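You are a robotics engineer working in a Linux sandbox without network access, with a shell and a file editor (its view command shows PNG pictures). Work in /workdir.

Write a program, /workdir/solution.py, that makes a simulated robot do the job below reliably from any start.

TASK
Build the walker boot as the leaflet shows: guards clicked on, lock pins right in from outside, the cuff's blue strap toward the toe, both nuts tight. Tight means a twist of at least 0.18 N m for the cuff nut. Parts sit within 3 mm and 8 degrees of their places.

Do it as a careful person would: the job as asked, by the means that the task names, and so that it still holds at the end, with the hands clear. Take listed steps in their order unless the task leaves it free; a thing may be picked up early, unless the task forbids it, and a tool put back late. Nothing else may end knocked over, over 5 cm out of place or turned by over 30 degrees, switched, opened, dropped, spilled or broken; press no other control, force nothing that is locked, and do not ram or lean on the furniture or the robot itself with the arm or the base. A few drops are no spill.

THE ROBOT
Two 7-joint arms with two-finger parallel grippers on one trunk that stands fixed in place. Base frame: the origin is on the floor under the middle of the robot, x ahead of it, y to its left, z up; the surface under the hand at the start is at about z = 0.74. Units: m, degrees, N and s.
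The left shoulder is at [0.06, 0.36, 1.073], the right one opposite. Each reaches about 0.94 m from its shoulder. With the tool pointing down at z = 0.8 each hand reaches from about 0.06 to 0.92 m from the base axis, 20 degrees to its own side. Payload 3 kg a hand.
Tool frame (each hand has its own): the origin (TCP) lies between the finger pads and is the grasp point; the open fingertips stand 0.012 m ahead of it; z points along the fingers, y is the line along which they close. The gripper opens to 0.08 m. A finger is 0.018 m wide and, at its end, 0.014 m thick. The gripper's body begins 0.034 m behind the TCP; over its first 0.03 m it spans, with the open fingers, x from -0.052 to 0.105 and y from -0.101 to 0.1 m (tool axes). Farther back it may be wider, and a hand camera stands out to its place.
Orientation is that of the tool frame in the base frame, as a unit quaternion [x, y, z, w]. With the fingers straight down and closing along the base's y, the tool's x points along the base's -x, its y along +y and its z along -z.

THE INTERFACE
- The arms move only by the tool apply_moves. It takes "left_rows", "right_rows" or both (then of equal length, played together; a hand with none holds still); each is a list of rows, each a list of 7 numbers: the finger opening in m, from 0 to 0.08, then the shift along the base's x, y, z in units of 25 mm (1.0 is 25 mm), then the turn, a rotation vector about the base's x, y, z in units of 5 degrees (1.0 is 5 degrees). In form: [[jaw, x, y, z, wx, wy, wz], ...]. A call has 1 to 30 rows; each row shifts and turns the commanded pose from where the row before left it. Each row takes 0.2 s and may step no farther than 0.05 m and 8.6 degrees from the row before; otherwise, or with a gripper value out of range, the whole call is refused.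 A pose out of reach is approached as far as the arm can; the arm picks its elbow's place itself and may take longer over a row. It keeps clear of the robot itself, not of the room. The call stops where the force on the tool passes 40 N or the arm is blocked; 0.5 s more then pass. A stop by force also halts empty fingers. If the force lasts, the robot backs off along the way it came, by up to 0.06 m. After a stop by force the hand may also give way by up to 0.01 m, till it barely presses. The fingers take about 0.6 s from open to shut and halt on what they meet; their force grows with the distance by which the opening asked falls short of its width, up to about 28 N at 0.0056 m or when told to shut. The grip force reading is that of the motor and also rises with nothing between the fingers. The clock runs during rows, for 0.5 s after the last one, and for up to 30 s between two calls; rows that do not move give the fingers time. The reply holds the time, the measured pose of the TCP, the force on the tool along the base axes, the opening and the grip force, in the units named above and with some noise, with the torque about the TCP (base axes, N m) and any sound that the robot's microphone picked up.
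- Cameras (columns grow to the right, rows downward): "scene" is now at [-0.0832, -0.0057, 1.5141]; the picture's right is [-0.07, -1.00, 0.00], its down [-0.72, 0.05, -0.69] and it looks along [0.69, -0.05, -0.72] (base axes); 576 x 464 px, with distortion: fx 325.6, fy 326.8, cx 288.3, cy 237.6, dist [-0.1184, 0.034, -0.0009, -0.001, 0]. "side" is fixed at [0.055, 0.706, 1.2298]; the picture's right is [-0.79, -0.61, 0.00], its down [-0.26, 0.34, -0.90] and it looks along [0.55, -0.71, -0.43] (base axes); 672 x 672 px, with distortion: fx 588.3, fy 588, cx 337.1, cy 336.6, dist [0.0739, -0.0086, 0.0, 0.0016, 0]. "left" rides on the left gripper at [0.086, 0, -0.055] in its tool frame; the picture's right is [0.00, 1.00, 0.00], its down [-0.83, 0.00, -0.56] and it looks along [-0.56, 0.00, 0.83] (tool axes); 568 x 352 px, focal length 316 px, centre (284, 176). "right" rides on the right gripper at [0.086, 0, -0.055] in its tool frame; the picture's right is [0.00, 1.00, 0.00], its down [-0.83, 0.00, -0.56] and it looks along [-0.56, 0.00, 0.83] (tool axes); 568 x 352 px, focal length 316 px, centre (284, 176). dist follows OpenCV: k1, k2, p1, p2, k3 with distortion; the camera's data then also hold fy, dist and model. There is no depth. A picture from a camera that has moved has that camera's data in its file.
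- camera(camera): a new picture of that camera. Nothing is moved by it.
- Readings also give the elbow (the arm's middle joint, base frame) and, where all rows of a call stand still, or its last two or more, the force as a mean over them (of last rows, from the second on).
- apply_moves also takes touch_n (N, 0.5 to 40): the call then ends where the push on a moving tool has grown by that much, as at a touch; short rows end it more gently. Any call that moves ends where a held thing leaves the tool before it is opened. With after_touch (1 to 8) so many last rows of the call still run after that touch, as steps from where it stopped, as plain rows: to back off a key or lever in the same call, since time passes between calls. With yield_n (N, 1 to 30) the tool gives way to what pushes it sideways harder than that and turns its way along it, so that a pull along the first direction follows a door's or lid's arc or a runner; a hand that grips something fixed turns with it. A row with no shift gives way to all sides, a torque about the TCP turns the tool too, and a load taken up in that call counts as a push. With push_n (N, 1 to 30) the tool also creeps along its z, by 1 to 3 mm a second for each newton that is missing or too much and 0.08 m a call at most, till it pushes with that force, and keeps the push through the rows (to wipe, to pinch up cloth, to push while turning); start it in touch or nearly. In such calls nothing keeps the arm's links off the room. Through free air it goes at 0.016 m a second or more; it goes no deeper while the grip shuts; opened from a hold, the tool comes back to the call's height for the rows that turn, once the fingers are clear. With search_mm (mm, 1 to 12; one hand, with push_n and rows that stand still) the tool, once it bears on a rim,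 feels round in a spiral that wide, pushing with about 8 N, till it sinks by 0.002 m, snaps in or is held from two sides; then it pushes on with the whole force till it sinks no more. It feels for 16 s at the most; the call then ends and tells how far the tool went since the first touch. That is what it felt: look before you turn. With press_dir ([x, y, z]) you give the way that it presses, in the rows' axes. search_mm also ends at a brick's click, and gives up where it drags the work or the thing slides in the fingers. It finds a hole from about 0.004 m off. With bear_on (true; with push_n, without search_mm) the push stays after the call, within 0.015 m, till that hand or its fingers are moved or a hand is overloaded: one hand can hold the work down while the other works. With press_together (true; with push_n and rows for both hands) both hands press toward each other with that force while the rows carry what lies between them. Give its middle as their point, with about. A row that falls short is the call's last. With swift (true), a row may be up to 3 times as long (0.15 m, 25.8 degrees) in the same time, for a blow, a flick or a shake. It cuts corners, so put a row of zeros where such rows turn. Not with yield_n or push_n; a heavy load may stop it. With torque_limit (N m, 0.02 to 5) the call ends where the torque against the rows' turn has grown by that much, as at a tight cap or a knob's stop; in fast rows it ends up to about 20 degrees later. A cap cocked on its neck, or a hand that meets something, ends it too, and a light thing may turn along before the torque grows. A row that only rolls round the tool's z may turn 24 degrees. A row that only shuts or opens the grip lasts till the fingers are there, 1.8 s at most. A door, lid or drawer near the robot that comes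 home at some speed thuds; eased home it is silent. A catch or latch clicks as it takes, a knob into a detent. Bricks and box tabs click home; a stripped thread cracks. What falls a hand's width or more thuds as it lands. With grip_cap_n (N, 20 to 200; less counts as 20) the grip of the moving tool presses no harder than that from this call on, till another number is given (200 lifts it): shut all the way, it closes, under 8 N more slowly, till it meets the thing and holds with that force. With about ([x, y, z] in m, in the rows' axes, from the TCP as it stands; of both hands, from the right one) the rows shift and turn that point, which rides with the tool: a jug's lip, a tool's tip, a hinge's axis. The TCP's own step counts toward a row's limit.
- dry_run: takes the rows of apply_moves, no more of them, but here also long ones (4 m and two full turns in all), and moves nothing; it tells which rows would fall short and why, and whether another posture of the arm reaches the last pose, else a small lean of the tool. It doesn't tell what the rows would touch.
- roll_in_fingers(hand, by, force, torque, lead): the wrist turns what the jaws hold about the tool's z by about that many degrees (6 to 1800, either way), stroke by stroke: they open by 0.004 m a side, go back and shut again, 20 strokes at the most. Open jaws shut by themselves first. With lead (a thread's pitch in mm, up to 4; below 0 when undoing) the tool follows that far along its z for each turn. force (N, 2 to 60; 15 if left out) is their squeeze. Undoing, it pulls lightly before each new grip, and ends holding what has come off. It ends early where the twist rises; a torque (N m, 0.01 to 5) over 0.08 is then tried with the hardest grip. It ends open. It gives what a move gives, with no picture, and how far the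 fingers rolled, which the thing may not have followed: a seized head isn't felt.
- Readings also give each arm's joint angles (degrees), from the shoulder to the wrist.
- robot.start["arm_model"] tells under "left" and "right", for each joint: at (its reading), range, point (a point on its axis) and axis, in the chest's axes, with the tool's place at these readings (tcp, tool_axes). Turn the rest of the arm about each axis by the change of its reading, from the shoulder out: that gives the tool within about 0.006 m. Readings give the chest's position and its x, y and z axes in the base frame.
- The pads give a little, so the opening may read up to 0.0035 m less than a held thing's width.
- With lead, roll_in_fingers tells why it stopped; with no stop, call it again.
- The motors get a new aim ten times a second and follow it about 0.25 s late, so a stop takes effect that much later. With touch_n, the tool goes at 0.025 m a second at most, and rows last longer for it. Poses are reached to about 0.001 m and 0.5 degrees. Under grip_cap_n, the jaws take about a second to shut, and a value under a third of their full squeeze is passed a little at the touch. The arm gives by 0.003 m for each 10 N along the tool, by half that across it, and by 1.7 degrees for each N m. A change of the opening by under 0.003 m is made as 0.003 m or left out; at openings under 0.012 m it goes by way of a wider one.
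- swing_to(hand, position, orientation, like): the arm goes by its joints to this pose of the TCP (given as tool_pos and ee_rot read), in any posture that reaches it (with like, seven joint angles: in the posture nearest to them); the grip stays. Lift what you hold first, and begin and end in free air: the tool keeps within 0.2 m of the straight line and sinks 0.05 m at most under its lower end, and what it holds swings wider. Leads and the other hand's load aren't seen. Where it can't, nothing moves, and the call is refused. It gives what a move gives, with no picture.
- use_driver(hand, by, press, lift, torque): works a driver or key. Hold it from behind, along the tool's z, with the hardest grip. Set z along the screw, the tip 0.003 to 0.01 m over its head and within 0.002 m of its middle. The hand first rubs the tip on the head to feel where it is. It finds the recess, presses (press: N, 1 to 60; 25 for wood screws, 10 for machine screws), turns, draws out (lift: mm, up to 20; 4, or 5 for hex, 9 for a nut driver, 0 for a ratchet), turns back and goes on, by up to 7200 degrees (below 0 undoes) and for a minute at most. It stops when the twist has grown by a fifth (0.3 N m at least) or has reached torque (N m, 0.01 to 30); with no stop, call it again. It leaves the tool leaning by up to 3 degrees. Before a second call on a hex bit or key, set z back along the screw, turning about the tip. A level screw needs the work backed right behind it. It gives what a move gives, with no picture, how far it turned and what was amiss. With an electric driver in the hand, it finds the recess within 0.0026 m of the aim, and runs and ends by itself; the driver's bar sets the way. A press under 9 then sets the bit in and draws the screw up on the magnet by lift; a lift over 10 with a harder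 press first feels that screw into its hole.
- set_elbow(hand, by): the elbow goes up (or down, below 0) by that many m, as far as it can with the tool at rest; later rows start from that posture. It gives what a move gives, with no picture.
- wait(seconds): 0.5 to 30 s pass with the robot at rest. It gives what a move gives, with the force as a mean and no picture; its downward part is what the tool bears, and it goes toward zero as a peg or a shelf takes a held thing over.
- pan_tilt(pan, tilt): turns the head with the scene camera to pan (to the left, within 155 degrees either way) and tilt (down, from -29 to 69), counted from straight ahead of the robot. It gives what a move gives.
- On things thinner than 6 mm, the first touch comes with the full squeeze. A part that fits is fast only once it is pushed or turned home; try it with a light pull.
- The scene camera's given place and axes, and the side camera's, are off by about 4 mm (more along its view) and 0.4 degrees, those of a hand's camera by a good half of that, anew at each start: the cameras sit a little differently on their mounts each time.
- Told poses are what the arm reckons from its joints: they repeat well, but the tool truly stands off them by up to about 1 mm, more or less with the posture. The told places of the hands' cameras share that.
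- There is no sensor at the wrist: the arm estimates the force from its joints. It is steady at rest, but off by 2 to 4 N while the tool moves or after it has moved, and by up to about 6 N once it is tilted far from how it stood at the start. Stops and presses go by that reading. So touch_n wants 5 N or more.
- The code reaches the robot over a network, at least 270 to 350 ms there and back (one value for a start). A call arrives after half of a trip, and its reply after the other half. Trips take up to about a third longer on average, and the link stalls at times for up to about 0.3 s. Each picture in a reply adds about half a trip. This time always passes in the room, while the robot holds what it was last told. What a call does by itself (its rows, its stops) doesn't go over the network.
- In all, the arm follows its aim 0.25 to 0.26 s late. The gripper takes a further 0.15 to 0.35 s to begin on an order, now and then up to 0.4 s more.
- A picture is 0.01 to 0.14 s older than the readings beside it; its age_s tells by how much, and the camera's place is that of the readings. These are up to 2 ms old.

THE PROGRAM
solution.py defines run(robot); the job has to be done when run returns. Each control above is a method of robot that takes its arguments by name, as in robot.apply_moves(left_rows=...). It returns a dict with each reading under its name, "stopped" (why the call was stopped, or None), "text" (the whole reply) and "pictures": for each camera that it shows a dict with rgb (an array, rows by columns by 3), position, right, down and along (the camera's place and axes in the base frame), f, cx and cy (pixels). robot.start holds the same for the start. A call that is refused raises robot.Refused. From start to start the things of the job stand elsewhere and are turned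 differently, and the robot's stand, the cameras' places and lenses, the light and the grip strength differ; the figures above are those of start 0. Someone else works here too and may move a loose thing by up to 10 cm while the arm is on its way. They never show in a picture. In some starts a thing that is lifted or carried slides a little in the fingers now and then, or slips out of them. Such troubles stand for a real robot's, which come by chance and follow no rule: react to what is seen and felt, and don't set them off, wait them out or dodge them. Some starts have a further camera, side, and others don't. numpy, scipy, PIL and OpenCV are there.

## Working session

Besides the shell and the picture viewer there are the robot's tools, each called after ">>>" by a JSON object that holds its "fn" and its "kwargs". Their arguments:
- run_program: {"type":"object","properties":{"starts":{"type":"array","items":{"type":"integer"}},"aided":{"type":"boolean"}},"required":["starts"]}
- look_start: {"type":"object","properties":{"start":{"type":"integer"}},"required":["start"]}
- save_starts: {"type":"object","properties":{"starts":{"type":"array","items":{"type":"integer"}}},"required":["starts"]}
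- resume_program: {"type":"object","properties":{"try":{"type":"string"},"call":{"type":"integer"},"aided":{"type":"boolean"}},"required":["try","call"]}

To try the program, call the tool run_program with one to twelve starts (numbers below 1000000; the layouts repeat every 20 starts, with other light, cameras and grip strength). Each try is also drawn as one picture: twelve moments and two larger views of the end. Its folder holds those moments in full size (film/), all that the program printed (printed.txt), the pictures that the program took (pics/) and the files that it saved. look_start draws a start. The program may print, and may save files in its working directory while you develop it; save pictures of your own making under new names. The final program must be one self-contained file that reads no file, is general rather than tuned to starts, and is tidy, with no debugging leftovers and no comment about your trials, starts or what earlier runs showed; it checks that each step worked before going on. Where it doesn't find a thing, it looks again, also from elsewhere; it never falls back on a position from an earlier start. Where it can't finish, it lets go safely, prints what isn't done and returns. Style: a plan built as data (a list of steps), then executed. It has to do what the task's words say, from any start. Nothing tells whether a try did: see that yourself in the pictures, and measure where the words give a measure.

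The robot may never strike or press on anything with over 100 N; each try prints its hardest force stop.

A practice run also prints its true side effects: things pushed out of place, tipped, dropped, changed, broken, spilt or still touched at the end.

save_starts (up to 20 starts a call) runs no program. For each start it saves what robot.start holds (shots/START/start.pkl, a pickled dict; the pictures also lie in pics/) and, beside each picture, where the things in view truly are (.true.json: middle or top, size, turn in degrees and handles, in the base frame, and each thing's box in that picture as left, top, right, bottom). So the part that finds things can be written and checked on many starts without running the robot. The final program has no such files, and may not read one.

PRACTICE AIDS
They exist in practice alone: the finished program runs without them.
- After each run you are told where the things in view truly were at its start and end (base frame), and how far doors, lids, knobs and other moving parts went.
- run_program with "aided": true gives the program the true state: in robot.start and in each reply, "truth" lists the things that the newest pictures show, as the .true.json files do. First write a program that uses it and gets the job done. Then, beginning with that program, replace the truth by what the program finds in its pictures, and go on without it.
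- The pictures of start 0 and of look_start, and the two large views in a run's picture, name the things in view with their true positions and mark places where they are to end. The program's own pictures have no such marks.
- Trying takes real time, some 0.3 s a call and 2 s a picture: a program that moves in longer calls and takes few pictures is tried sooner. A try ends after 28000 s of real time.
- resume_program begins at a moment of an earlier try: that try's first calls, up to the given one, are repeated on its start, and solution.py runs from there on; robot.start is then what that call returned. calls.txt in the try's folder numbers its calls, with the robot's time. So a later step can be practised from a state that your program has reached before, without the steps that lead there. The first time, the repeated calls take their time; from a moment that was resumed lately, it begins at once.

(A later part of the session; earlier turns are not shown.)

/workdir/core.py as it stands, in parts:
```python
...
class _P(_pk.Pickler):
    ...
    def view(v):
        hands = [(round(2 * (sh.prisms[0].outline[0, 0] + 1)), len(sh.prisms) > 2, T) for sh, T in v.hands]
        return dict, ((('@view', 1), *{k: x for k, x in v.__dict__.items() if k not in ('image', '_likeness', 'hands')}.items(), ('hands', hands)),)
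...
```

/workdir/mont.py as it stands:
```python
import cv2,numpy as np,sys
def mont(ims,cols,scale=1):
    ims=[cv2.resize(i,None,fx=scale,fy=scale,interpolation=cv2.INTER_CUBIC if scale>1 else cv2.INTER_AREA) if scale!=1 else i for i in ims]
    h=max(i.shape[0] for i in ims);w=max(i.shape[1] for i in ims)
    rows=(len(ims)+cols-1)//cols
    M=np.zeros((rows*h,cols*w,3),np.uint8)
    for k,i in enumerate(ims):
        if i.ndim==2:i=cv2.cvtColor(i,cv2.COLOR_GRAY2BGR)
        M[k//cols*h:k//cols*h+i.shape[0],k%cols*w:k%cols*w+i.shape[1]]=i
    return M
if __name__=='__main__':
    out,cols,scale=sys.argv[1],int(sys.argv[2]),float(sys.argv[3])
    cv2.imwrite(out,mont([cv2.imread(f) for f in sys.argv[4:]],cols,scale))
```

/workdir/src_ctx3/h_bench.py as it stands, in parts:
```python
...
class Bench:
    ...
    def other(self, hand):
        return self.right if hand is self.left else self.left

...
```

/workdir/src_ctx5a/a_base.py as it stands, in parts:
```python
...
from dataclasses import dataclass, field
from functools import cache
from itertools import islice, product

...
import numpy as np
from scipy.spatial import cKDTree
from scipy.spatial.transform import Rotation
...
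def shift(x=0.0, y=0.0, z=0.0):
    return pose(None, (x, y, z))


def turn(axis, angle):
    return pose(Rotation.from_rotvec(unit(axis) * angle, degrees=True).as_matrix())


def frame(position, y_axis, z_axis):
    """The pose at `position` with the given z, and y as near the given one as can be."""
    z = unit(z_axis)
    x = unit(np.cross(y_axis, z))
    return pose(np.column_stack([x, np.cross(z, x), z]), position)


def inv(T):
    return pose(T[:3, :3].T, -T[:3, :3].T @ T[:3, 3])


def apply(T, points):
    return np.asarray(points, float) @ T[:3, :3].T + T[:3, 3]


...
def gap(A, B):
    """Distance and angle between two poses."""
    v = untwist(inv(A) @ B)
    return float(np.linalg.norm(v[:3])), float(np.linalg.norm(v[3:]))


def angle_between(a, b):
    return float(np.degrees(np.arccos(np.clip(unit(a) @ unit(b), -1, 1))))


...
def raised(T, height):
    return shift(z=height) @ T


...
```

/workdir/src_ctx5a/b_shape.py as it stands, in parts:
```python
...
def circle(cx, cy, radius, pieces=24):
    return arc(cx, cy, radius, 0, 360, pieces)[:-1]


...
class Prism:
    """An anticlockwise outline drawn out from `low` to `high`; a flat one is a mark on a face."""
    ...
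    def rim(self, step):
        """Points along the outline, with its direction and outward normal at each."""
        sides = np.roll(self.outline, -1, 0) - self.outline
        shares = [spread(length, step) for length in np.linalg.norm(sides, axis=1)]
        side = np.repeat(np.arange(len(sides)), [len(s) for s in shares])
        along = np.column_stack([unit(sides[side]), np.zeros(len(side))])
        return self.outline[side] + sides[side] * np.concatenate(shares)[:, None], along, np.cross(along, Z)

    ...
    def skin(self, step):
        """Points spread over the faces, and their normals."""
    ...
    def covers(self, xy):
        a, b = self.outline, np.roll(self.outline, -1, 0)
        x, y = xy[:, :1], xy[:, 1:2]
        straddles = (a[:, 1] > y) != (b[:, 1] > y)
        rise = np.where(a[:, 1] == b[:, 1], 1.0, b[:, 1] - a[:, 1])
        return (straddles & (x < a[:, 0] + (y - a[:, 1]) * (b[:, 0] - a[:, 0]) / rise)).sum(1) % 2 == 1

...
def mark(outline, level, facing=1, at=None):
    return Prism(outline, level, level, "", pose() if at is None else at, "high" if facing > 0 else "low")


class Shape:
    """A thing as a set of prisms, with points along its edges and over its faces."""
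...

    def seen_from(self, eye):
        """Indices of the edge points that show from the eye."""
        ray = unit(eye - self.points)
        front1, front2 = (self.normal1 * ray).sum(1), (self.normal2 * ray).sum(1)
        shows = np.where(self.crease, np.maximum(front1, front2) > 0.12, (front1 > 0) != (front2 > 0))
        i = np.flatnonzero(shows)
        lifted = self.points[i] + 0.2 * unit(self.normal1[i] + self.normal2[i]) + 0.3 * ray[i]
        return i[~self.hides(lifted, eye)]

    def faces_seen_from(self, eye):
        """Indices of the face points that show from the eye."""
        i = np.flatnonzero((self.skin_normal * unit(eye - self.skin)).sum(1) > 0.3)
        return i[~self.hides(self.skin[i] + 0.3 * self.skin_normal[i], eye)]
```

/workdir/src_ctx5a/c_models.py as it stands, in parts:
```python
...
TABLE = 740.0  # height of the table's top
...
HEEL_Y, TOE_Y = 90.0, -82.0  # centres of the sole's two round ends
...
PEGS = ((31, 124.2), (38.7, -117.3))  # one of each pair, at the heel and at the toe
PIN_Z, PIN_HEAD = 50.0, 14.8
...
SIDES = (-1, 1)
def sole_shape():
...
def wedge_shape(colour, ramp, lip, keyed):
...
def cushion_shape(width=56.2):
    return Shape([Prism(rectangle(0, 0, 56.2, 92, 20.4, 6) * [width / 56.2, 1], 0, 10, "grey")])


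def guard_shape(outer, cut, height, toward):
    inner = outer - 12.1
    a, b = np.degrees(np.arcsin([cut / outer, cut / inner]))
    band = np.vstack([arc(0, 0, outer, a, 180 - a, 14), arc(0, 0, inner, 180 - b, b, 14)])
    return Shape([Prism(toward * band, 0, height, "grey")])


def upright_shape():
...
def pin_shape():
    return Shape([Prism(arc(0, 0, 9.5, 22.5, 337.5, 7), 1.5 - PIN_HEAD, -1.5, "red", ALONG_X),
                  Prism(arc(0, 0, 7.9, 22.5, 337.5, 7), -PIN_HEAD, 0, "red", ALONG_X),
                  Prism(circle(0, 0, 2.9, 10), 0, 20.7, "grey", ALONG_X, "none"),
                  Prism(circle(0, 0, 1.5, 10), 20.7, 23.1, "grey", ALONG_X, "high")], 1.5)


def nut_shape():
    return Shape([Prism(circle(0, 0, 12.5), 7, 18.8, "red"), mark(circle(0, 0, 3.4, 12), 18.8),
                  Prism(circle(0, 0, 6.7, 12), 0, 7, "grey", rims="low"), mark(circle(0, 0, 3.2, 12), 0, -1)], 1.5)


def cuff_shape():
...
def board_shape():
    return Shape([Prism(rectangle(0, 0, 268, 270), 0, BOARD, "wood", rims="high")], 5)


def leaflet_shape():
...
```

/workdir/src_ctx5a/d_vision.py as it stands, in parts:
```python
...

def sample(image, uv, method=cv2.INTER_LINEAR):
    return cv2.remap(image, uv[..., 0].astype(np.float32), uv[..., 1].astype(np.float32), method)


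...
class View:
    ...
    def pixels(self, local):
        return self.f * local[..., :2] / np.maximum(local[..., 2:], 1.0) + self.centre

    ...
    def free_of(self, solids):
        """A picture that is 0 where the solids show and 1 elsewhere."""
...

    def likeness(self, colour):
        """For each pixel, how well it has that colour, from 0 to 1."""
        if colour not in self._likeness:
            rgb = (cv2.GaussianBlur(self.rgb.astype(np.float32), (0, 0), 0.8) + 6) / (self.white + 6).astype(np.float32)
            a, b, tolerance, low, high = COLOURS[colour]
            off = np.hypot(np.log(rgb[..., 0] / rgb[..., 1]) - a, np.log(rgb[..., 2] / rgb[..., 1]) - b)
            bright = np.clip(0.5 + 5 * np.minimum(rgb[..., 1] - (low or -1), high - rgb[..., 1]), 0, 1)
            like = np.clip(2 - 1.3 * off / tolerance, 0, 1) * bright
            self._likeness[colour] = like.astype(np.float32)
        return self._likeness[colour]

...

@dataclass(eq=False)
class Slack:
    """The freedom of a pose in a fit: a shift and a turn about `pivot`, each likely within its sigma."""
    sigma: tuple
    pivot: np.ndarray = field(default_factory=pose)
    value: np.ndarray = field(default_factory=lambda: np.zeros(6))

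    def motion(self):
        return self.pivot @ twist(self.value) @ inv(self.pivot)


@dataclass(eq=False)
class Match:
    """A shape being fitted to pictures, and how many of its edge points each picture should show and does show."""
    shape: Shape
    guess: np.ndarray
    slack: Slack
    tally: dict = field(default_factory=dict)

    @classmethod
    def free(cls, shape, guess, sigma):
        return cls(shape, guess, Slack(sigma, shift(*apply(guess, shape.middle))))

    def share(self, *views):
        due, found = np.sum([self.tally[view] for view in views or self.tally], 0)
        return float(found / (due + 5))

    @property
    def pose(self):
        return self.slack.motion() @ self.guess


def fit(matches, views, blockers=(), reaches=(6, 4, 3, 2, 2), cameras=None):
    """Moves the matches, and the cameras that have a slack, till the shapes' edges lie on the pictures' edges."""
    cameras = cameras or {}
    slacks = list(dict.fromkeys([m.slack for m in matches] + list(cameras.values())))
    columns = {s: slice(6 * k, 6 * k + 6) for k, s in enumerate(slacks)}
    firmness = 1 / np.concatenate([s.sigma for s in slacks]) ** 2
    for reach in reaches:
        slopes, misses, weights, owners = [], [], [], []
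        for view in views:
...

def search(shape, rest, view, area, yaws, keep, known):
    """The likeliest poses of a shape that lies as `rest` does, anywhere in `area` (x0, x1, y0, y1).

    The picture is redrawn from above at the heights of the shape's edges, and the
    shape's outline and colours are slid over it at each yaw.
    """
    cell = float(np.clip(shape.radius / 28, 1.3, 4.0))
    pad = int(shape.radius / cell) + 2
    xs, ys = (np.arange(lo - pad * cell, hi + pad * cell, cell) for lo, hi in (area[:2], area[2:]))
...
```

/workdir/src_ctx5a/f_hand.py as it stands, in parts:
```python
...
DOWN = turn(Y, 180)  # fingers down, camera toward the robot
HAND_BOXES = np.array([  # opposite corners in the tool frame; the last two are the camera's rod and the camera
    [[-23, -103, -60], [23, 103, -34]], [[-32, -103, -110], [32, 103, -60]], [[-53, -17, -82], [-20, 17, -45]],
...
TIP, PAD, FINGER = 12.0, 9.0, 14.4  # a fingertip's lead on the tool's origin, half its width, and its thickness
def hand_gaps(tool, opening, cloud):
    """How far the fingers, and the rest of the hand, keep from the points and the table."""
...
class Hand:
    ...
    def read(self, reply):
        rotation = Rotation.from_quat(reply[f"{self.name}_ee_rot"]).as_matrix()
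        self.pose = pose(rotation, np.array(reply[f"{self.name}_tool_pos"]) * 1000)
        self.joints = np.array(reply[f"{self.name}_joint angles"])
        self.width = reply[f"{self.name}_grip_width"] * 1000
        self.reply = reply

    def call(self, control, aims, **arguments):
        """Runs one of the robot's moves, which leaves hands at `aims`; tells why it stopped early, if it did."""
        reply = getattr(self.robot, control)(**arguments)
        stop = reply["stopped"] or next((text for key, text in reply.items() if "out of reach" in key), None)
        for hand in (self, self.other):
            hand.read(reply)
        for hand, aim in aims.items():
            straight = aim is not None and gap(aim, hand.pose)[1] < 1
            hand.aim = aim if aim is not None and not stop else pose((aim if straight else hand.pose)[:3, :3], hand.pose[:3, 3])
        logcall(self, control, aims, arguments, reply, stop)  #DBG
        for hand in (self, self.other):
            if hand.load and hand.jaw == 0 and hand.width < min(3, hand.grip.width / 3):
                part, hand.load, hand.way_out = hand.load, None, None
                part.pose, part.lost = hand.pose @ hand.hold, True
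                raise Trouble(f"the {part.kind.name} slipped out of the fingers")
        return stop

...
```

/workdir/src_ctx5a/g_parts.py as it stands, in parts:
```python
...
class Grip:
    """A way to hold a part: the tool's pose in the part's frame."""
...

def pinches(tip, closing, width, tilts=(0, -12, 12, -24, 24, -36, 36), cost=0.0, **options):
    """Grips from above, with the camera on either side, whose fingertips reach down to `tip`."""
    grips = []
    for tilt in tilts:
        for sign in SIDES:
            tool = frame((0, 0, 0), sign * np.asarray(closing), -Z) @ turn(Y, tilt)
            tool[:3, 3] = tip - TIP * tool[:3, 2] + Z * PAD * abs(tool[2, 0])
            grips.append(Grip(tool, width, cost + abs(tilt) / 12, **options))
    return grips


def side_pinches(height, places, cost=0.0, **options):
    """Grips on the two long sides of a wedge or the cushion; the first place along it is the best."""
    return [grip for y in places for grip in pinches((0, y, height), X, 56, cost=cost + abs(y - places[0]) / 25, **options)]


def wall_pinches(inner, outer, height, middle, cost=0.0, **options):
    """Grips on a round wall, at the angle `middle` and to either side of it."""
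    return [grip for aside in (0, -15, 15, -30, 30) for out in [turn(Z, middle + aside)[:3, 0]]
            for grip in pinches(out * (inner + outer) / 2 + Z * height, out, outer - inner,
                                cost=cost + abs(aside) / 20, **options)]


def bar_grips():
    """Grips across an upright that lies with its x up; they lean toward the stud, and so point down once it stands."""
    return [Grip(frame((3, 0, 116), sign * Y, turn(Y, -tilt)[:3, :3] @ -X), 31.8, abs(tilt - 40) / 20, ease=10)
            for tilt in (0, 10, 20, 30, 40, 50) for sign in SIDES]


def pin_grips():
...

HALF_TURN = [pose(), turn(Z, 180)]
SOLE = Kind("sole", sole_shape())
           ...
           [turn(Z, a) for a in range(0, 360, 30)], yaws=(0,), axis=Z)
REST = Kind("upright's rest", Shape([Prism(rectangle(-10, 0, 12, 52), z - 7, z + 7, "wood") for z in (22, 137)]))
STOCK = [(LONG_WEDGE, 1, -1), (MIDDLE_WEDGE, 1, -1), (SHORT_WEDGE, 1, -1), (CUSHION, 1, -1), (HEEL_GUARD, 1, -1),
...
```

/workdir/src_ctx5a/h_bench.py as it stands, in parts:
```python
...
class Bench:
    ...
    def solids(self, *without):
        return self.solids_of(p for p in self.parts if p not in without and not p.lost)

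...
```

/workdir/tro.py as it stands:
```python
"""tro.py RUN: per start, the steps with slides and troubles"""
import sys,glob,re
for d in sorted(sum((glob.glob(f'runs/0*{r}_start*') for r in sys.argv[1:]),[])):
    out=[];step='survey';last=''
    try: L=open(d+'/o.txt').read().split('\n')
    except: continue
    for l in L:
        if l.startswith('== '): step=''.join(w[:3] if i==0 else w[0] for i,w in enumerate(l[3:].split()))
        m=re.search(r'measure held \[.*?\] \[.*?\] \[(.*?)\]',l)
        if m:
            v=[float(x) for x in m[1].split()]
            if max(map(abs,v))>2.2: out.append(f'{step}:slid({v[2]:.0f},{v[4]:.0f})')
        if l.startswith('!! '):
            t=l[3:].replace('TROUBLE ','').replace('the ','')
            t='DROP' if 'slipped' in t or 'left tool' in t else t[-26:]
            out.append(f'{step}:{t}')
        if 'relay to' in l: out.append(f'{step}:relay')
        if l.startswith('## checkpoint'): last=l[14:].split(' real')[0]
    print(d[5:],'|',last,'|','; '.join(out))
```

```bash
cd /workdir && f() { grep -v "trial\|travel\|\[dbg\|  boot\|confirm" runs/035_start$1/o.txt | grep -B$3 -m1 "TROUBLE.*$2" | cut -c1-165; echo; }; f 35 "heel guard" 16;  f 36 "lock pin" 13; f 39 "toe guard" 20 | grep -v "apply.*\[1[0-9]\]"; f 37 "anew" 2;  f 44 "anew" 2; grep "lock pin search" runs/035_start37/o.txt | head -8 | cut -c1-120
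```

```text
  spiral 2.1
  .352 right apply [19]  [788.9   4.9 816.9] off [-0.9 -0.6  1.2] F [-1.2, -0.4, 3.1] w 12.6  
   short [ 2.31 -1.14  5.9 ]
  .354 right apply [4]  [788.8   4.9 816.7] off [-1.  -0.6  1. ] F [0.3, 0.0, 0.5] w 15.5  
  .356 right apply [4]  [788.7   0.  829.2] off [ 0.1  0.5 -0.2] F [0.9, 0.4, -0.1] w 15.5  
  .357 right apply [2]  [786.  -12.2 855.9] off [-0.2  0.2 -0.9] F [2.3, -0.1, 0.8] w 15.5  
  .359 right apply [3]  [782.9 -28.3 892.8] off [-0.2 -0.1 -0.6] F [-0.4, -0.4, -0.7] w 80.0  
  inspect heel guard off [ 1.64  0.09  4.94 -5.6   5.47  3.68] share [0.37, 0.89, 0.71] [(172, 151), (129, 122)] colour 0.96
  .368 right apply [28]  [ 458.4 -501.3 1085.2] off [ 0.6  0.8 -0.7] F [1.7, -0.5, 0.6] w 80.0  
  .370 right apply [3]  [ 401.3 -519.  1108.7] off [ 1.3  1.  -1.3] F [1.8, 0.2, 2.0] w 80.0  
  .372 right swing []  [ 400.4 -519.8 1110.2] off [0.4 0.2 0.2] F [0.5, 0.4, 0.9] w 80.0  
  .375 left apply [8]  [731.8  86.5 926.8] off [ 0.4 -0.4  0.1] F [0.9, -0.1, 1.3] w 80.0  
  .377 left swing []  [731.3  86.4 926.8] off [-0.1 -0.5  0.1] F [1.6, -1.0, 0.5] w 80.0  
  .381 left apply [15]  [797.2 135.5 902.9] off [ 0.2 -0.2 -0.1] F [0.1, -1.0, 0.8] w 80.0  
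  .383 left swing []  [797.1 135.7 903.3] off [0.1 0.  0.3] F [1.6, 0.0, -0.1] w 80.0  
  inspect heel guard off [ 1.54  0.03  5.02 -5.52  5.45  3.76] share [0.33, 0.89, 0.89] [(176, 158), (183, 167)] colour 0.95
!! TROUBLE the heel guard does not sit right

  .680 left swing []  [678.8 -72.3 990. ] off [0.3 0.1 0. ] F [0.3, 1.3, -0.2] w 16.4  
  .683 left apply [7]  [678.4 -72.  796.2] off [-0.1  0.4 -0.4] F [0.2, 0.6, -0.5] w 16.4  
  measure held [0.83, 0.0] [127, 0] [-0.72 -0.51  1.21  0.19  0.27 -0.39] n 15
  .686 left apply [1]  [676.3 -71.8 797.5] off [ 0.1  0.6 -0.5] F [0.7, 1.1, -0.5] w 16.4  
  measure held [0.84, 0.0] [127, 0] [ 0.05 -0.1  -0.02  0.01  0.26  0.  ] n 15
  .689 left apply [3]  [676.  -64.5 798.2] off [ 0.2 -0.2  0.2] F [0.2, 0.5, -0.8] w 16.4  
  .693 left apply [16] {'touch_n': 12} [674.7 -46.6 797. ] off [ 0.1 -0.3 -1. ] F [2.3, -0.9, -4.3] w 16.4  
  measure held [0.82, 0.0] [71, 0] [-0.15 -0.    0.13  0.02 -0.08  0.02] n 15
   short [12.31  0.45 -0.68]
  .696 left apply [4]  [675.1 -61.4 798.7] off [-0.3 -0.8  0.4] F [0.4, 0.4, -1.5] w 16.4  
  .700 left apply [16] {'touch_n': 12} [673.7 -43.9 797.3] off [-0.3 -1.3 -0.9] F [0.7, -1.4, -5.1] w 16.4  
  measure held [0.87, 0.0] [77, 0] [-0.27  0.01  0.13  0.03 -0.33  0.  ] n 15
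   short [13.6   0.77 -0.98]
!! TROUBLE the lock pin does not enter its hole

  .450 right apply [1]  [453.7   9.7 821. ] off [-0.5  0.  -0.6] F [-0.6, -1.5, 0.3] w 12.2  
  measure held [0.75, 0.71] [108, 115] [-0.14 -0.02  0.05 -0.13 -0.08  0.05] n 1
  .453 right apply [2]  [454.1  10.2 808.6] off [-0.1  0.6 -0. ] F [-0.1, -2.4, 0.0] w 12.2  
  .455 right apply [7] {'touch_n': 20} [454.5  10.1 804. ] off [0.3 0.5 2.9] F [-1.1, -1.4, 6.4] w 12.2  
   short [-0.7   0.17  7.59]
  spiral 0.6
   short [-1.32  0.27  7.65]
  spiral 1.1
   short [-1.26 -0.56  7.62]
  spiral 1.6
   short [0.11 0.18 7.52]
  spiral 2.1
   short [ 0.25 -0.98  7.22]
  spiral 2.6
  .475 right apply [22]  [451.6   9.2 803.3] off [-1.5  2.   2.2] F [-3.2, 1.1, 5.1] w 12.2  
   short [ 1.18 -2.19  6.75]
!! TROUBLE the toe guard does not enter its seat

  .205 left swing []  [692.2  47.4 976.6] off [-0.1 -0.4  0.5] F [-0.4, 0.4, 0.5] w 80.0  
  measure held [0.88, 0.69] [101, 228] [ 1.03  0.04 -0.47  0.34  0.4  -0.09] n 1
!! TROUBLE the long wedge has to be gripped anew

  .160 left swing []  [678.8  89.8 975. ] off [ 0.   0.1 -0. ] F [1.6, 1.0, -0.4] w 80.0  
  measure held [0.75, 0.78] [102, 241] [ 0.83  0.12  0.4   0.25 -0.51 -0.06] n 1
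!! TROUBLE the long wedge has to be gripped anew

     lock pin search 0.78 share 0.51 mark 0.46 (482.9,59.3,757.4) yaw -91.1 tilt 3.0
     lock pin search 0.78 share 0.55 mark 0.49 (550.6,56.6,757.6) yaw -90.8 tilt 1.9
     lock pin search 0.54 share 0.17 mark 0.07 (561.1,-78.3,754.1) yaw 2.2 tilt 1.3
     lock pin search 0.81 share 0.51 mark 0.46 (483.0,59.3,757.5) yaw -91.2 tilt 3.1
     lock pin search 0.78 share 0.55 mark 0.49 (550.7,56.6,757.6) yaw -90.3 tilt 2.0
     lock pin search 0.55 share 0.15 mark 0.06 (562.3,-85.3,751.9) yaw -9.3 tilt 2.1
     lock pin search 0.73 share 0.51 mark 0.46 (483.0,59.3,757.4) yaw -91.0 tilt 3.2
     lock pin search 0.70 share 0.55 mark 0.49 (550.7,56.6,757.6) yaw -90.4 tilt 2.1
```

```bash
cd /workdir && g() { sed -n "/== $2/,\$p" runs/035_start$1/o.txt | grep "dbg\|measure held\|  boot" | head -$3 | tr -d '\n' | sed 's/  */ /g'; echo; }; g 35 heel 9; g 39 toe 22; for s in 35 36 37 38 39 40 43; do echo "$s: $(grep "^==\|spiral" runs/035_start$s/o.txt | tr -d '\n' | sed 's/==/\n/g' | grep spiral | sed 's/  spiral//g' | tr '\n' ';')"; done
```

```text
 [dbg 23 pick] boot [0.89, 0.92] [225, 554] [ 0.36 -0.38 -0.07] measure held [0.84, 0.55] [104, 158] [-1.85 0.49 -1.32 -0.29 0.22 -0.5 ] n 15 [dbg 24 measure] [dbg 25 measure] boot [0.93, 0.89] [527, 478] [-0.12 0.62 -0.04] [dbg 26 inspect] [dbg 27 inspect] boot [0.95, 0.81] [458, 665] [-0.01 -0.04 0.07]
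 [dbg 36 pick] boot [0.9, 0.85] [181, 651] [ 0.04 -0.77 0. ] measure held [0.72, 0.71] [109, 113] [ 0.56 0.06 3.57 -0.14 0.05 0.08] n 1 [dbg 37 measure] [dbg 38 measure] boot [0.93, 0.88] [186, 650] [0.19 0.13 0.06] measure held [0.75, 0.71] [108, 115] [-0.14 -0.02 0.05 -0.13 -0.08 0.05] n 1 [dbg 39 measure] [dbg 40 measure] [dbg 41 pick] boot [0.92, 0.87] [181, 652] [-0.19 -0.05 -0.26] measure held [0.88, 0.84] [103, 111] [-0.63 0.01 -0.51 -0.14 -0.2 0.72] n 1 [dbg 42 measure] [dbg 43 measure] boot [0.88, 0.97] [593, 254] [ 0.25 -0.72 -0.06] [dbg 44 inspect] [dbg 45 inspect] boot [0.0, 0.81] [0, 105] [0.28 1.75 0.04] [dbg 46 inspect] [dbg 47 inspect] [dbg 48 pick] boot [0.0, 0.91] [0, 550] [-0.77 -0.94 -0.23]
35:  heel guard 0.6 1.1 1.6 2.1;
36: 
37:  long wedge 0.6 1.1;
38:  long wedge 0.6;
39:  toe guard 0.6 1.1 1.6 2.1 2.6;
40:  cushion 0.6 1.1 1.6;
43:  cushion 0.6 1.1 1.6 2.1;
```

```bash
cd /workdir && python3 mont.py v/a.png 2 0.7 runs/035_start35/dbg/02[45].jpg runs/035_start39/dbg/039.jpg runs/035_start39/dbg/040.jpg
```

```text
(no output)
```

View /workdir/v/a.png

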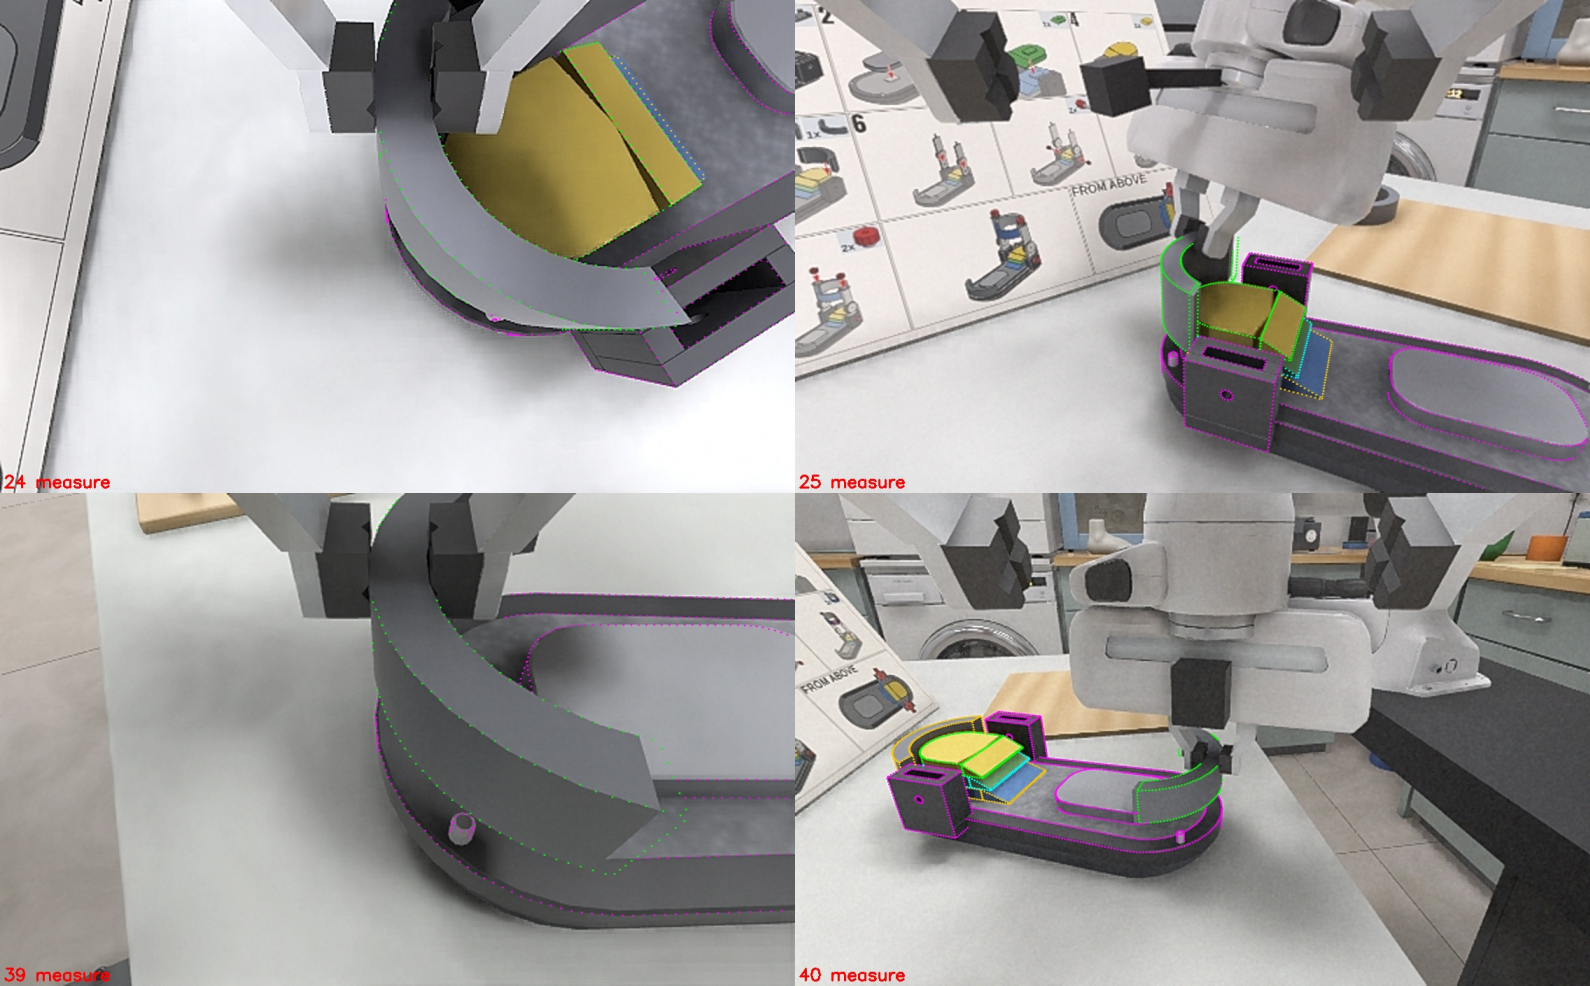

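```bash
cd /workdir && for s in 35 39; do grep "^heel guard\|^toe guard\|confirm \(heel\|toe\)\|choose \(heel\|toe\)" runs/035_start$s/o.txt | cut -c1-130; done; python3 mont.py v/a.png 2 0.6 runs/035_start35/dbg/023.jpg runs/035_start39/dbg/036.jpg
```

```text
heel guard (717.9,-321.8,748.1) yaw 105.9 tilt 0.1 [ 684.3 -331.4  768. ]
toe guard (809.4,-334.6,748.3) yaw -83.2 tilt 0.2 [ 774.8 -338.7  761.1]
  choose heel guard: right grip 51 twin [0. 0. 0.] cost 5.46 q [ 15.  34.  -1.  98. -23.  62. -49.] [ 34.  59. -18.  62.  45.  52.
  confirm heel guard [0.96] (718.9,-322.3,748.5) yaw 105.6 tilt 2.2 moved [1.3 2.2]
  confirm heel guard [0.96, 0.95] (718.8,-322.4,748.8) yaw 105.6 tilt 2.2 moved [0.4 0.1]
  choose toe guard: right grip 1 twin [0. 0. 0.] cost 0.62 q [  1.  39.   0.  91.  -0.  49. -95.] [ 29.  23.   4. 124.  -3.  33. -
  confirm toe guard [0.95] (808.8,-334.7,748.3) yaw -83.3 tilt 0.1 moved [0.6 0.1]
  confirm toe guard [0.95, 0.93] (808.7,-334.8,748.3) yaw -83.4 tilt 0.1 moved [0.2 0.1]
heel guard (548.9,-413.1,747.9) yaw -66.0 tilt 0.4 [ 580.7 -398.9  768.1]
toe guard (702.8,-393.1,748.6) yaw -89.8 tilt 0.7 [ 667.8 -393.3  761.2]
  choose heel guard: right grip 0 twin [0. 0. 0.] cost 0.53 q [  -4.   13.   -0.  132.    0.   35. -118.] [ 21.  39.   2.  93.  -2
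  confirm heel guard [0.96] (549.5,-413.0,747.8) yaw -66.0 tilt 0.1 moved [0.6 0.5]
  confirm heel guard [0.97, 0.95] (549.6,-413.1,747.8) yaw -65.9 tilt 0.1 moved [0.1 0.1]
  choose toe guard: right grip 1 twin [0. 0. 0.] cost 0.52 q [ -3.  23.  -0. 119.   1.  37. -94.] [ 37.  20.   6. 129.  -4.  31. -
  confirm toe guard [0.95] (703.2,-393.1,747.8) yaw -89.8 tilt 0.1 moved [1.  0.8]
  confirm toe guard [0.95, 0.95] (703.4,-393.2,747.6) yaw -89.9 tilt 0.2 moved [0.2 0.1]
  choose toe guard: right grip 1 twin [0. 0. 0.] cost 0.52 q [ -3.  24.  -0. 118.   0.  39. -93.] [ 37.  20.   5. 129.  -4.  31. -
  confirm toe guard [0.94] (704.1,-393.5,747.6) yaw -93.5 tilt 0.1 moved [0.7 3.6]
  confirm toe guard [0.95, 0.94] (703.9,-393.5,747.8) yaw -93.5 tilt 0.2 moved [0.3 0.1]
```

View /workdir/v/a.png

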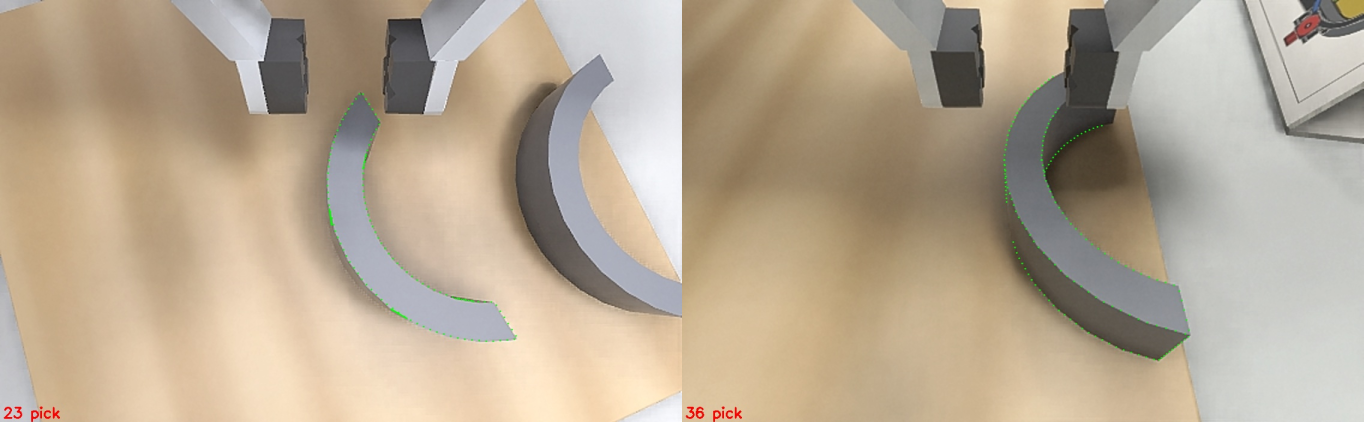

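```bash
cd /workdir
python3 - <<'EOF'
# ---- shapes
p='src/b_shape.py'; s=open(p).read()
s=s.replace('''    def seen_from(self, eye):
        """Indices of the edge points''','''    def contains(self, points):
        inside = np.zeros(len(points), bool)
        for prism in self.prisms:
            p = apply(inv(prism.frame), points)
            level = (p[:, 2] > prism.low) & (p[:, 2] < prism.high)
            inside[level] |= prism.covers(p[level, :2])
        return inside

    def seen_from(self, eye):
        """Indices of the edge points''')
s=s.rstrip('\n')+'''


def overlap(shape, T, solids):
    """What share of a shape would be inside the table or the solids."""
    core = apply(T, shape.skin - 2 * shape.skin_normal)
    return np.any([core[:, 2] < TABLE] + [other.contains(apply(inv(U), core)) for other, U in solids], 0).mean()


'''
open(p,'w').write(s)

p='src/c_models.py'; s=open(p).read()
s=s.replace('''    return Shape([Prism(toward * band, 0, height, "grey")])
''','''    x, y = PEGS[toward < 0]
    holes = [mark(circle(s * x, y - (HEEL_Y if toward > 0 else TOE_Y), 2.8, 12), 0, -1) for s in SIDES]
    return Shape([Prism(toward * band, 0, height, "grey"), *holes])
''')
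open(p,'w').write(s)

# ---- vision
p='src/d_vision.py'; s=open(p).read()
s=s.replace('''    def likeness(self, colour):''','''    def free_of_edges(self, solids):
        """A picture that is 0 along the solids' edges and 1 elsewhere."""
        free = self.free_of([])
        for shape, T in solids:
            local = apply(inv(self.pose) @ T, shape.points[shape.seen_from(apply(inv(T), self.pose[:3, 3]))])
            for u, v in self.pixels(local[local[:, 2] > 30]).round().astype(int):
                cv2.circle(free, (int(u), int(v)), 1, 0, -1)
        return free

    def likeness(self, colour):''')
s=s.replace('''    @property
    def pose(self):
        return self.slack.motion() @ self.guess
''','''    def evidence(self):
        """How many more of its edge points speak for it than against it."""
        return sum(2 * found - due for due, found in self.tally.values())

    @property
    def pose(self):
        return self.slack.motion() @ self.guess
''')
a=s.index("def search(")
s=s[:a]+'''def outline_of(shape, rest):
    """A shape that lies as `rest` does, seen from above: points on its edges and faces, and what shows at each."""
    eye = apply(inv(rest), apply(rest, shape.middle) + 2000 * Z)
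    edge = shape.seen_from(eye)
    edge = edge[np.abs(shape.tangents[edge] @ rest[2, :3]) < 0.6]
    edge = edge[np.linspace(0, len(edge) - 1, EDGE_SAMPLES).astype(int)]
    face = shape.faces_seen_from(eye)
    groups = [face[shape.skin_colour[face] == colour] for colour in sorted(set(shape.skin_colour[face]))]
    face = np.concatenate([group[np.linspace(0, len(group) - 1, FACE_SAMPLES // len(groups)).astype(int)] for group in groups])
    directions = shape.tangents[edge] @ rest[:3, :3].T
    slants = np.degrees(np.arctan2(directions[:, 1], directions[:, 0])) + 90
    return apply(rest, np.vstack([shape.points[edge], shape.skin[face]])), slants, list(shape.skin_colour[face])


def search(shape, rests, yaws, view, free, area, keep):
    """The likeliest poses of a shape that lies as one of `rests` does, anywhere in `area` (x0, x1, y0, y1).

    The `free` part of the picture is redrawn from above at the heights of the shape's
    edges, and the shape's outline and colours are slid over it at each yaw.
    """
    cell = float(np.clip(shape.radius / 28, 1.3, 4.0))
    pad = int(shape.radius / cell) + 2
    xs, ys = (np.arange(lo - pad * cell, hi + pad * cell, cell) for lo, hi in (area[:2], area[2:]))
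    nx, ny = len(xs) - 2 * pad, len(ys) - 2 * pad
    top = apply(rests[0], shape.points)[:, 2].max()

    @cache
    def redrawn(level):
        to_camera = inv(view.pose).astype(np.float32)
        local = xs[:, None, None] * to_camera[:3, 0] + ys[:, None] * to_camera[:3, 1] + apply(to_camera, (top + 6 * level) * Z)
        uv = view.pixels(local)
        image = cv2.GaussianBlur(sample(view.image, uv), (0, 0), 0.7)
        gx, gy = cv2.Sobel(image, -1, 0, 1) / 8, cv2.Sobel(image, -1, 1, 0) / 8
        a, b = (gx * gx - gy * gy).sum(2), 2 * (gx * gy).sum(2)
        size = np.hypot(a, b) + 1e-6
        inside = cv2.erode(sample(free, uv), np.ones((3, 3)))
        return uv, inside, a / size, b / size, inside * size / (size + 16)

    @cache
    def layer(level, feature):
        """How well each place shows a colour, or an edge in one of twelve directions."""
        uv, inside, a, b, strength = redrawn(level)
        if isinstance(feature, str):
            return sample(view.likeness(feature), uv) * inside * np.float32(0.4 / FACE_SAMPLES)
        twice = np.radians(feature * 30.0)
        agree = np.maximum(0, a * float(np.cos(twice)) + b * float(np.sin(twice))) ** 2
        return cv2.GaussianBlur(cv2.dilate(agree * strength, np.ones((3, 3))), (0, 0), 0.8) * np.float32(0.6 / EDGE_SAMPLES)

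    peaks = []
    for rest in rests:
        rest = shift(*-apply(rest, shape.middle)[:2]) @ rest
        points, slants, colours = outline_of(shape, rest)
        levels = np.round((points[:, 2] - top) / 6).astype(int).tolist()
        for yaw in yaws:
            spin = turn(Z, yaw)
            offsets = (pad + np.round(apply(spin, points)[:, :2] / cell).astype(int)).tolist()
            features = (np.round((slants + yaw) / 15).astype(int) % 12).tolist() + colours
            score = np.zeros((nx, ny), np.float32)
            for (i, j), level, feature in zip(offsets, levels, features):
                score += layer(level, feature)[i:i + nx, j:j + ny]
            i, j = np.nonzero((score >= cv2.dilate(score, np.ones((9, 9)))) & (score > 0.4))
            peaks += [(score[i[k], j[k]], shift(xs[i[k] + pad], ys[j[k] + pad]) @ spin @ rest)
                      for k in np.argsort(-score[i, j])[:3]]
    best = []
    for _, T in sorted(peaks, key=lambda peak: -peak[0]):
        if all(np.linalg.norm(apply(T - U, shape.middle)) > 8 * cell or gap(T, U)[1] > 25 for U in best):
            best.append(T)
            if len(best) == keep:
                break
    return best


'''
s=s.replace('''

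def sample(image''','''
EDGE_SAMPLES, FACE_SAMPLES = 90, 36


def sample(image''',1)
open(p,'w').write(s)

# ---- parts
p='src/g_parts.py'; s=open(p).read()
a=s.index("@dataclass(eq=False)\nclass Kind:"); b=s.index("def pinches(")
s=s[:a]+'''@dataclass(eq=False)
class Kind:
    name: str
    shape: Shape
    grips: list = ()  # with which it can be put on the boot
    sites: list = ()  # where else it can be pinched: a point, the line along which the fingers close, and its width
    twins: list = (pose(),)  # turns with which it may arrive in its seat
    alike: list = (pose(),)  # turns that leave it as it was
    rolls: list = (pose(),)  # turns that hardly show in a picture
    rest: np.ndarray = field(default_factory=pose)  # how it lies on its board
    yaws: tuple = tuple(range(0, 360, 6))
    axis: np.ndarray = field(default_factory=lambda: np.zeros(3))  # about which it may turn in its seat
    give: float = 5.0  # how much narrower it may read in the fingers

    def topple(self, T):
        """By what angle a pose is tipped from the way the part rests."""
        return angle_between(T[2, :3], self.rest[2, :3])

    def plain(self, T):
        """Of the poses that are as good as T, the least tipped."""
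        return min((T @ turned for turned in self.alike), key=self.topple)

    @cached_property
    def lies(self):
        """Ways in which it could have fallen, each with its lowest point at height 0."""
        ups = [up for up in product(range(-2, 3), repeat=3) if max(np.abs(up)) == 2]
        lies = [inv(frame((0, 0, 0), (1, np.e, np.pi), up)) for up in ups]
        return [raised(T, -apply(T, self.shape.points)[:, 2].min())
                for T in lies if self.topple(T) < self.topple(self.plain(T)) + 3]

    @cached_property
    def holds(self):
        """Its grips, and others from all sides."""
        holds = list(self.grips)
        for (point, closing, width), angle, sign, reach in product(self.sites, range(0, 360, 15), SIDES, (0, 3, 7, 12)):
            across = np.cross(closing, Z if abs(closing[2]) < 0.5 else X)
            tool = frame(point, sign * closing, apply(turn(closing, angle), across)) @ shift(z=reach - TIP)
            fingers, body = hand_gaps(ALOFT @ tool, width + 7, apply(ALOFT, self.shape.cloud))
            if fingers > 0 and body > 3:
                holds.append(Grip(tool, width, 2.2 - reach / 10))
        return holds


@dataclass(eq=False)
class Part:
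    kind: Kind
    pose: np.ndarray
    step: object = None  # the step that put it on the boot
    seat: np.ndarray = None  # and its pose there, in the sole's frame
    off: np.ndarray = None  # how it was last seen to stand from that: out of it, aside and tilted
    lost: bool = False  # whether it has to be looked for


'''+s[b:]
a=s.index("HALF_TURN = ["); b=s.index("REST = Kind(")
s=s[:a]+'''def side_sites(*places):
    return [((0, y, 5), X, 56) for y in places]


def wall_sites(inner, outer, height, angles):
    """Places to pinch a round wall through its thickness, or from rim to rim."""
    return [(out * (inner + outer) / 2 + Z * height / 2, closing, width) for angle in angles
            for out in [turn(Z, angle)[:3, 0]] for closing, width in ((out, outer - inner), (Z, height))]


def turns(axis, angles):
    return [turn(axis, angle) for angle in angles]


HALF_TURN, ALONG_ARC = turns(Z, (0, 180)), turns(Z, (0, -3, 3, -6, 6))
SOLE = Kind("sole", sole_shape())
BOARD_KIND = Kind("board", board_shape(), yaws=tuple(range(0, 90, 3)))
LEAFLET = Kind("leaflet", leaflet_shape(), yaws=tuple(range(-130, -50, 3)))
LONG_WEDGE = Kind("long wedge", wedge_shape("blue", -36.8, -61.8, True), side_pinches(1, (-44, -52, -36, -10, 6)),
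                  side_sites(-30, -10, 8))
MIDDLE_WEDGE = Kind("middle wedge", wedge_shape("green", -27.9, -47, True), side_pinches(1.5, (-8, -22, 6), short=7.5),
                    side_sites(-22, -7, 8))
SHORT_WEDGE = Kind("short wedge", wedge_shape("yellow", -23.9, -42, False), side_pinches(2.5, (-6, -18, 6)),
                   side_sites(-18, -5, 8))
CUSHION = Kind("cushion", cushion_shape(), side_pinches(2, (0, -20, 20)), side_sites(-20, 0, 20), HALF_TURN, HALF_TURN,
               yaws=tuple(range(0, 180, 6)), give=12)
HEEL_GUARD = Kind("heel guard", guard_shape(51.9, 18, 39.9, 1), wall_pinches(39.8, 51.9, 29, 90, short=4.5),
                  wall_sites(39.8, 51.9, 39.9, range(40, 141, 25)), rolls=ALONG_ARC)
TOE_GUARD = Kind("toe guard", guard_shape(57.9, 11.8, 25.9, -1), wall_pinches(45.8, 57.9, 6, 270),
                 wall_sites(45.8, 57.9, 25.9, range(210, 331, 30)), rolls=ALONG_ARC)
UPRIGHT = Kind("upright", upright_shape(), bar_grips(),
               [((0, 0, z), closing, width) for z in (30, 116, 145) for closing, width in ((Y, 31.8), (X, 7.8))],
               HALF_TURN, HALF_TURN, rest=shift(z=16) @ turn(Y, -90))
PIN = Kind("lock pin", pin_shape(), pin_grips(), [((-PIN_HEAD / 2, 0, 0), closing, 18) for closing in (Y, Z)],
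           turns(X, range(-30, 31, 10)), turns(X, range(0, 360, 45)), rest=shift(z=9), axis=X)
CUFF = Kind("cuff", cuff_shape(), wall_pinches(42, 49.9, 24, 90, ease=8) + wall_pinches(44, 49.9, 16, 270, 0.3, ease=8),
            wall_sites(42, 49.9, 39.8, (50, 90, 130)) + wall_sites(44, 49.9, 31.7, (230, 270, 310)), rolls=ALONG_ARC)
NUT = Kind("nut", nut_shape(), [g for T in turns(Z, range(0, 180, 30)) for g in pinches((0, 0, 6), T[:3, 0], 25, (0,))],
           [((0, 0, 13), T[:3, 0], 25) for T in turns(Z, range(0, 180, 30))] + [((0, 0, 9.4), Z, 18.8)],
           turns(Z, range(0, 360, 30)), turns(Z, range(0, 360, 30)), yaws=(0,), axis=Z)
'''+s[b:]
s=s.replace('''    return [Grip(frame((3, 0, 116), sign * Y, turn(Y, -tilt)[:3, :3] @ -X), 31.8, abs(tilt - 40) / 20, ease=10)
            for tilt in (0, 10, 20, 30, 40, 50) for sign in SIDES]''','''    return [Grip(frame((x, 0, 116), sign * Y, turn(Y, -tilt)[:3, :3] @ -X), 31.8, abs(tilt - 40) / 20 + (x - 3) / 3, ease=10)
            for x in (3, 8.5) for tilt in (0, 10, 20, 30, 40, 50) for sign in SIDES]''')
open(p,'w').write(s)

p='src/a_base.py'; s=open(p).read()
s=s.replace("from functools import cache\n","from functools import cache, cached_property\n").replace("from scipy.spatial import cKDTree","from scipy.ndimage import maximum_filter1d\nfrom scipy.spatial import cKDTree")
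open(p,'w').write(s)

p='src/f_hand.py'; s=open(p).read()
s=s.replace('''HAND_BOXES = np.array([''','''ALOFT = shift(z=2 * TABLE)  # a pose in which the table plays no part
HAND_BOXES = np.array([''',1)
s=s.replace('''            if hand.load and hand.jaw == 0 and hand.width < min(3, hand.grip.width / 3):
''','''            left_it = hand in aims and "left the tool" in (stop or "")
            if hand.load and hand.jaw == 0 and (left_it or hand.width < min(3, hand.grip.width / 3)):
''')
open(p,'w').write(s)
EOF
```

```text
(no output)
```

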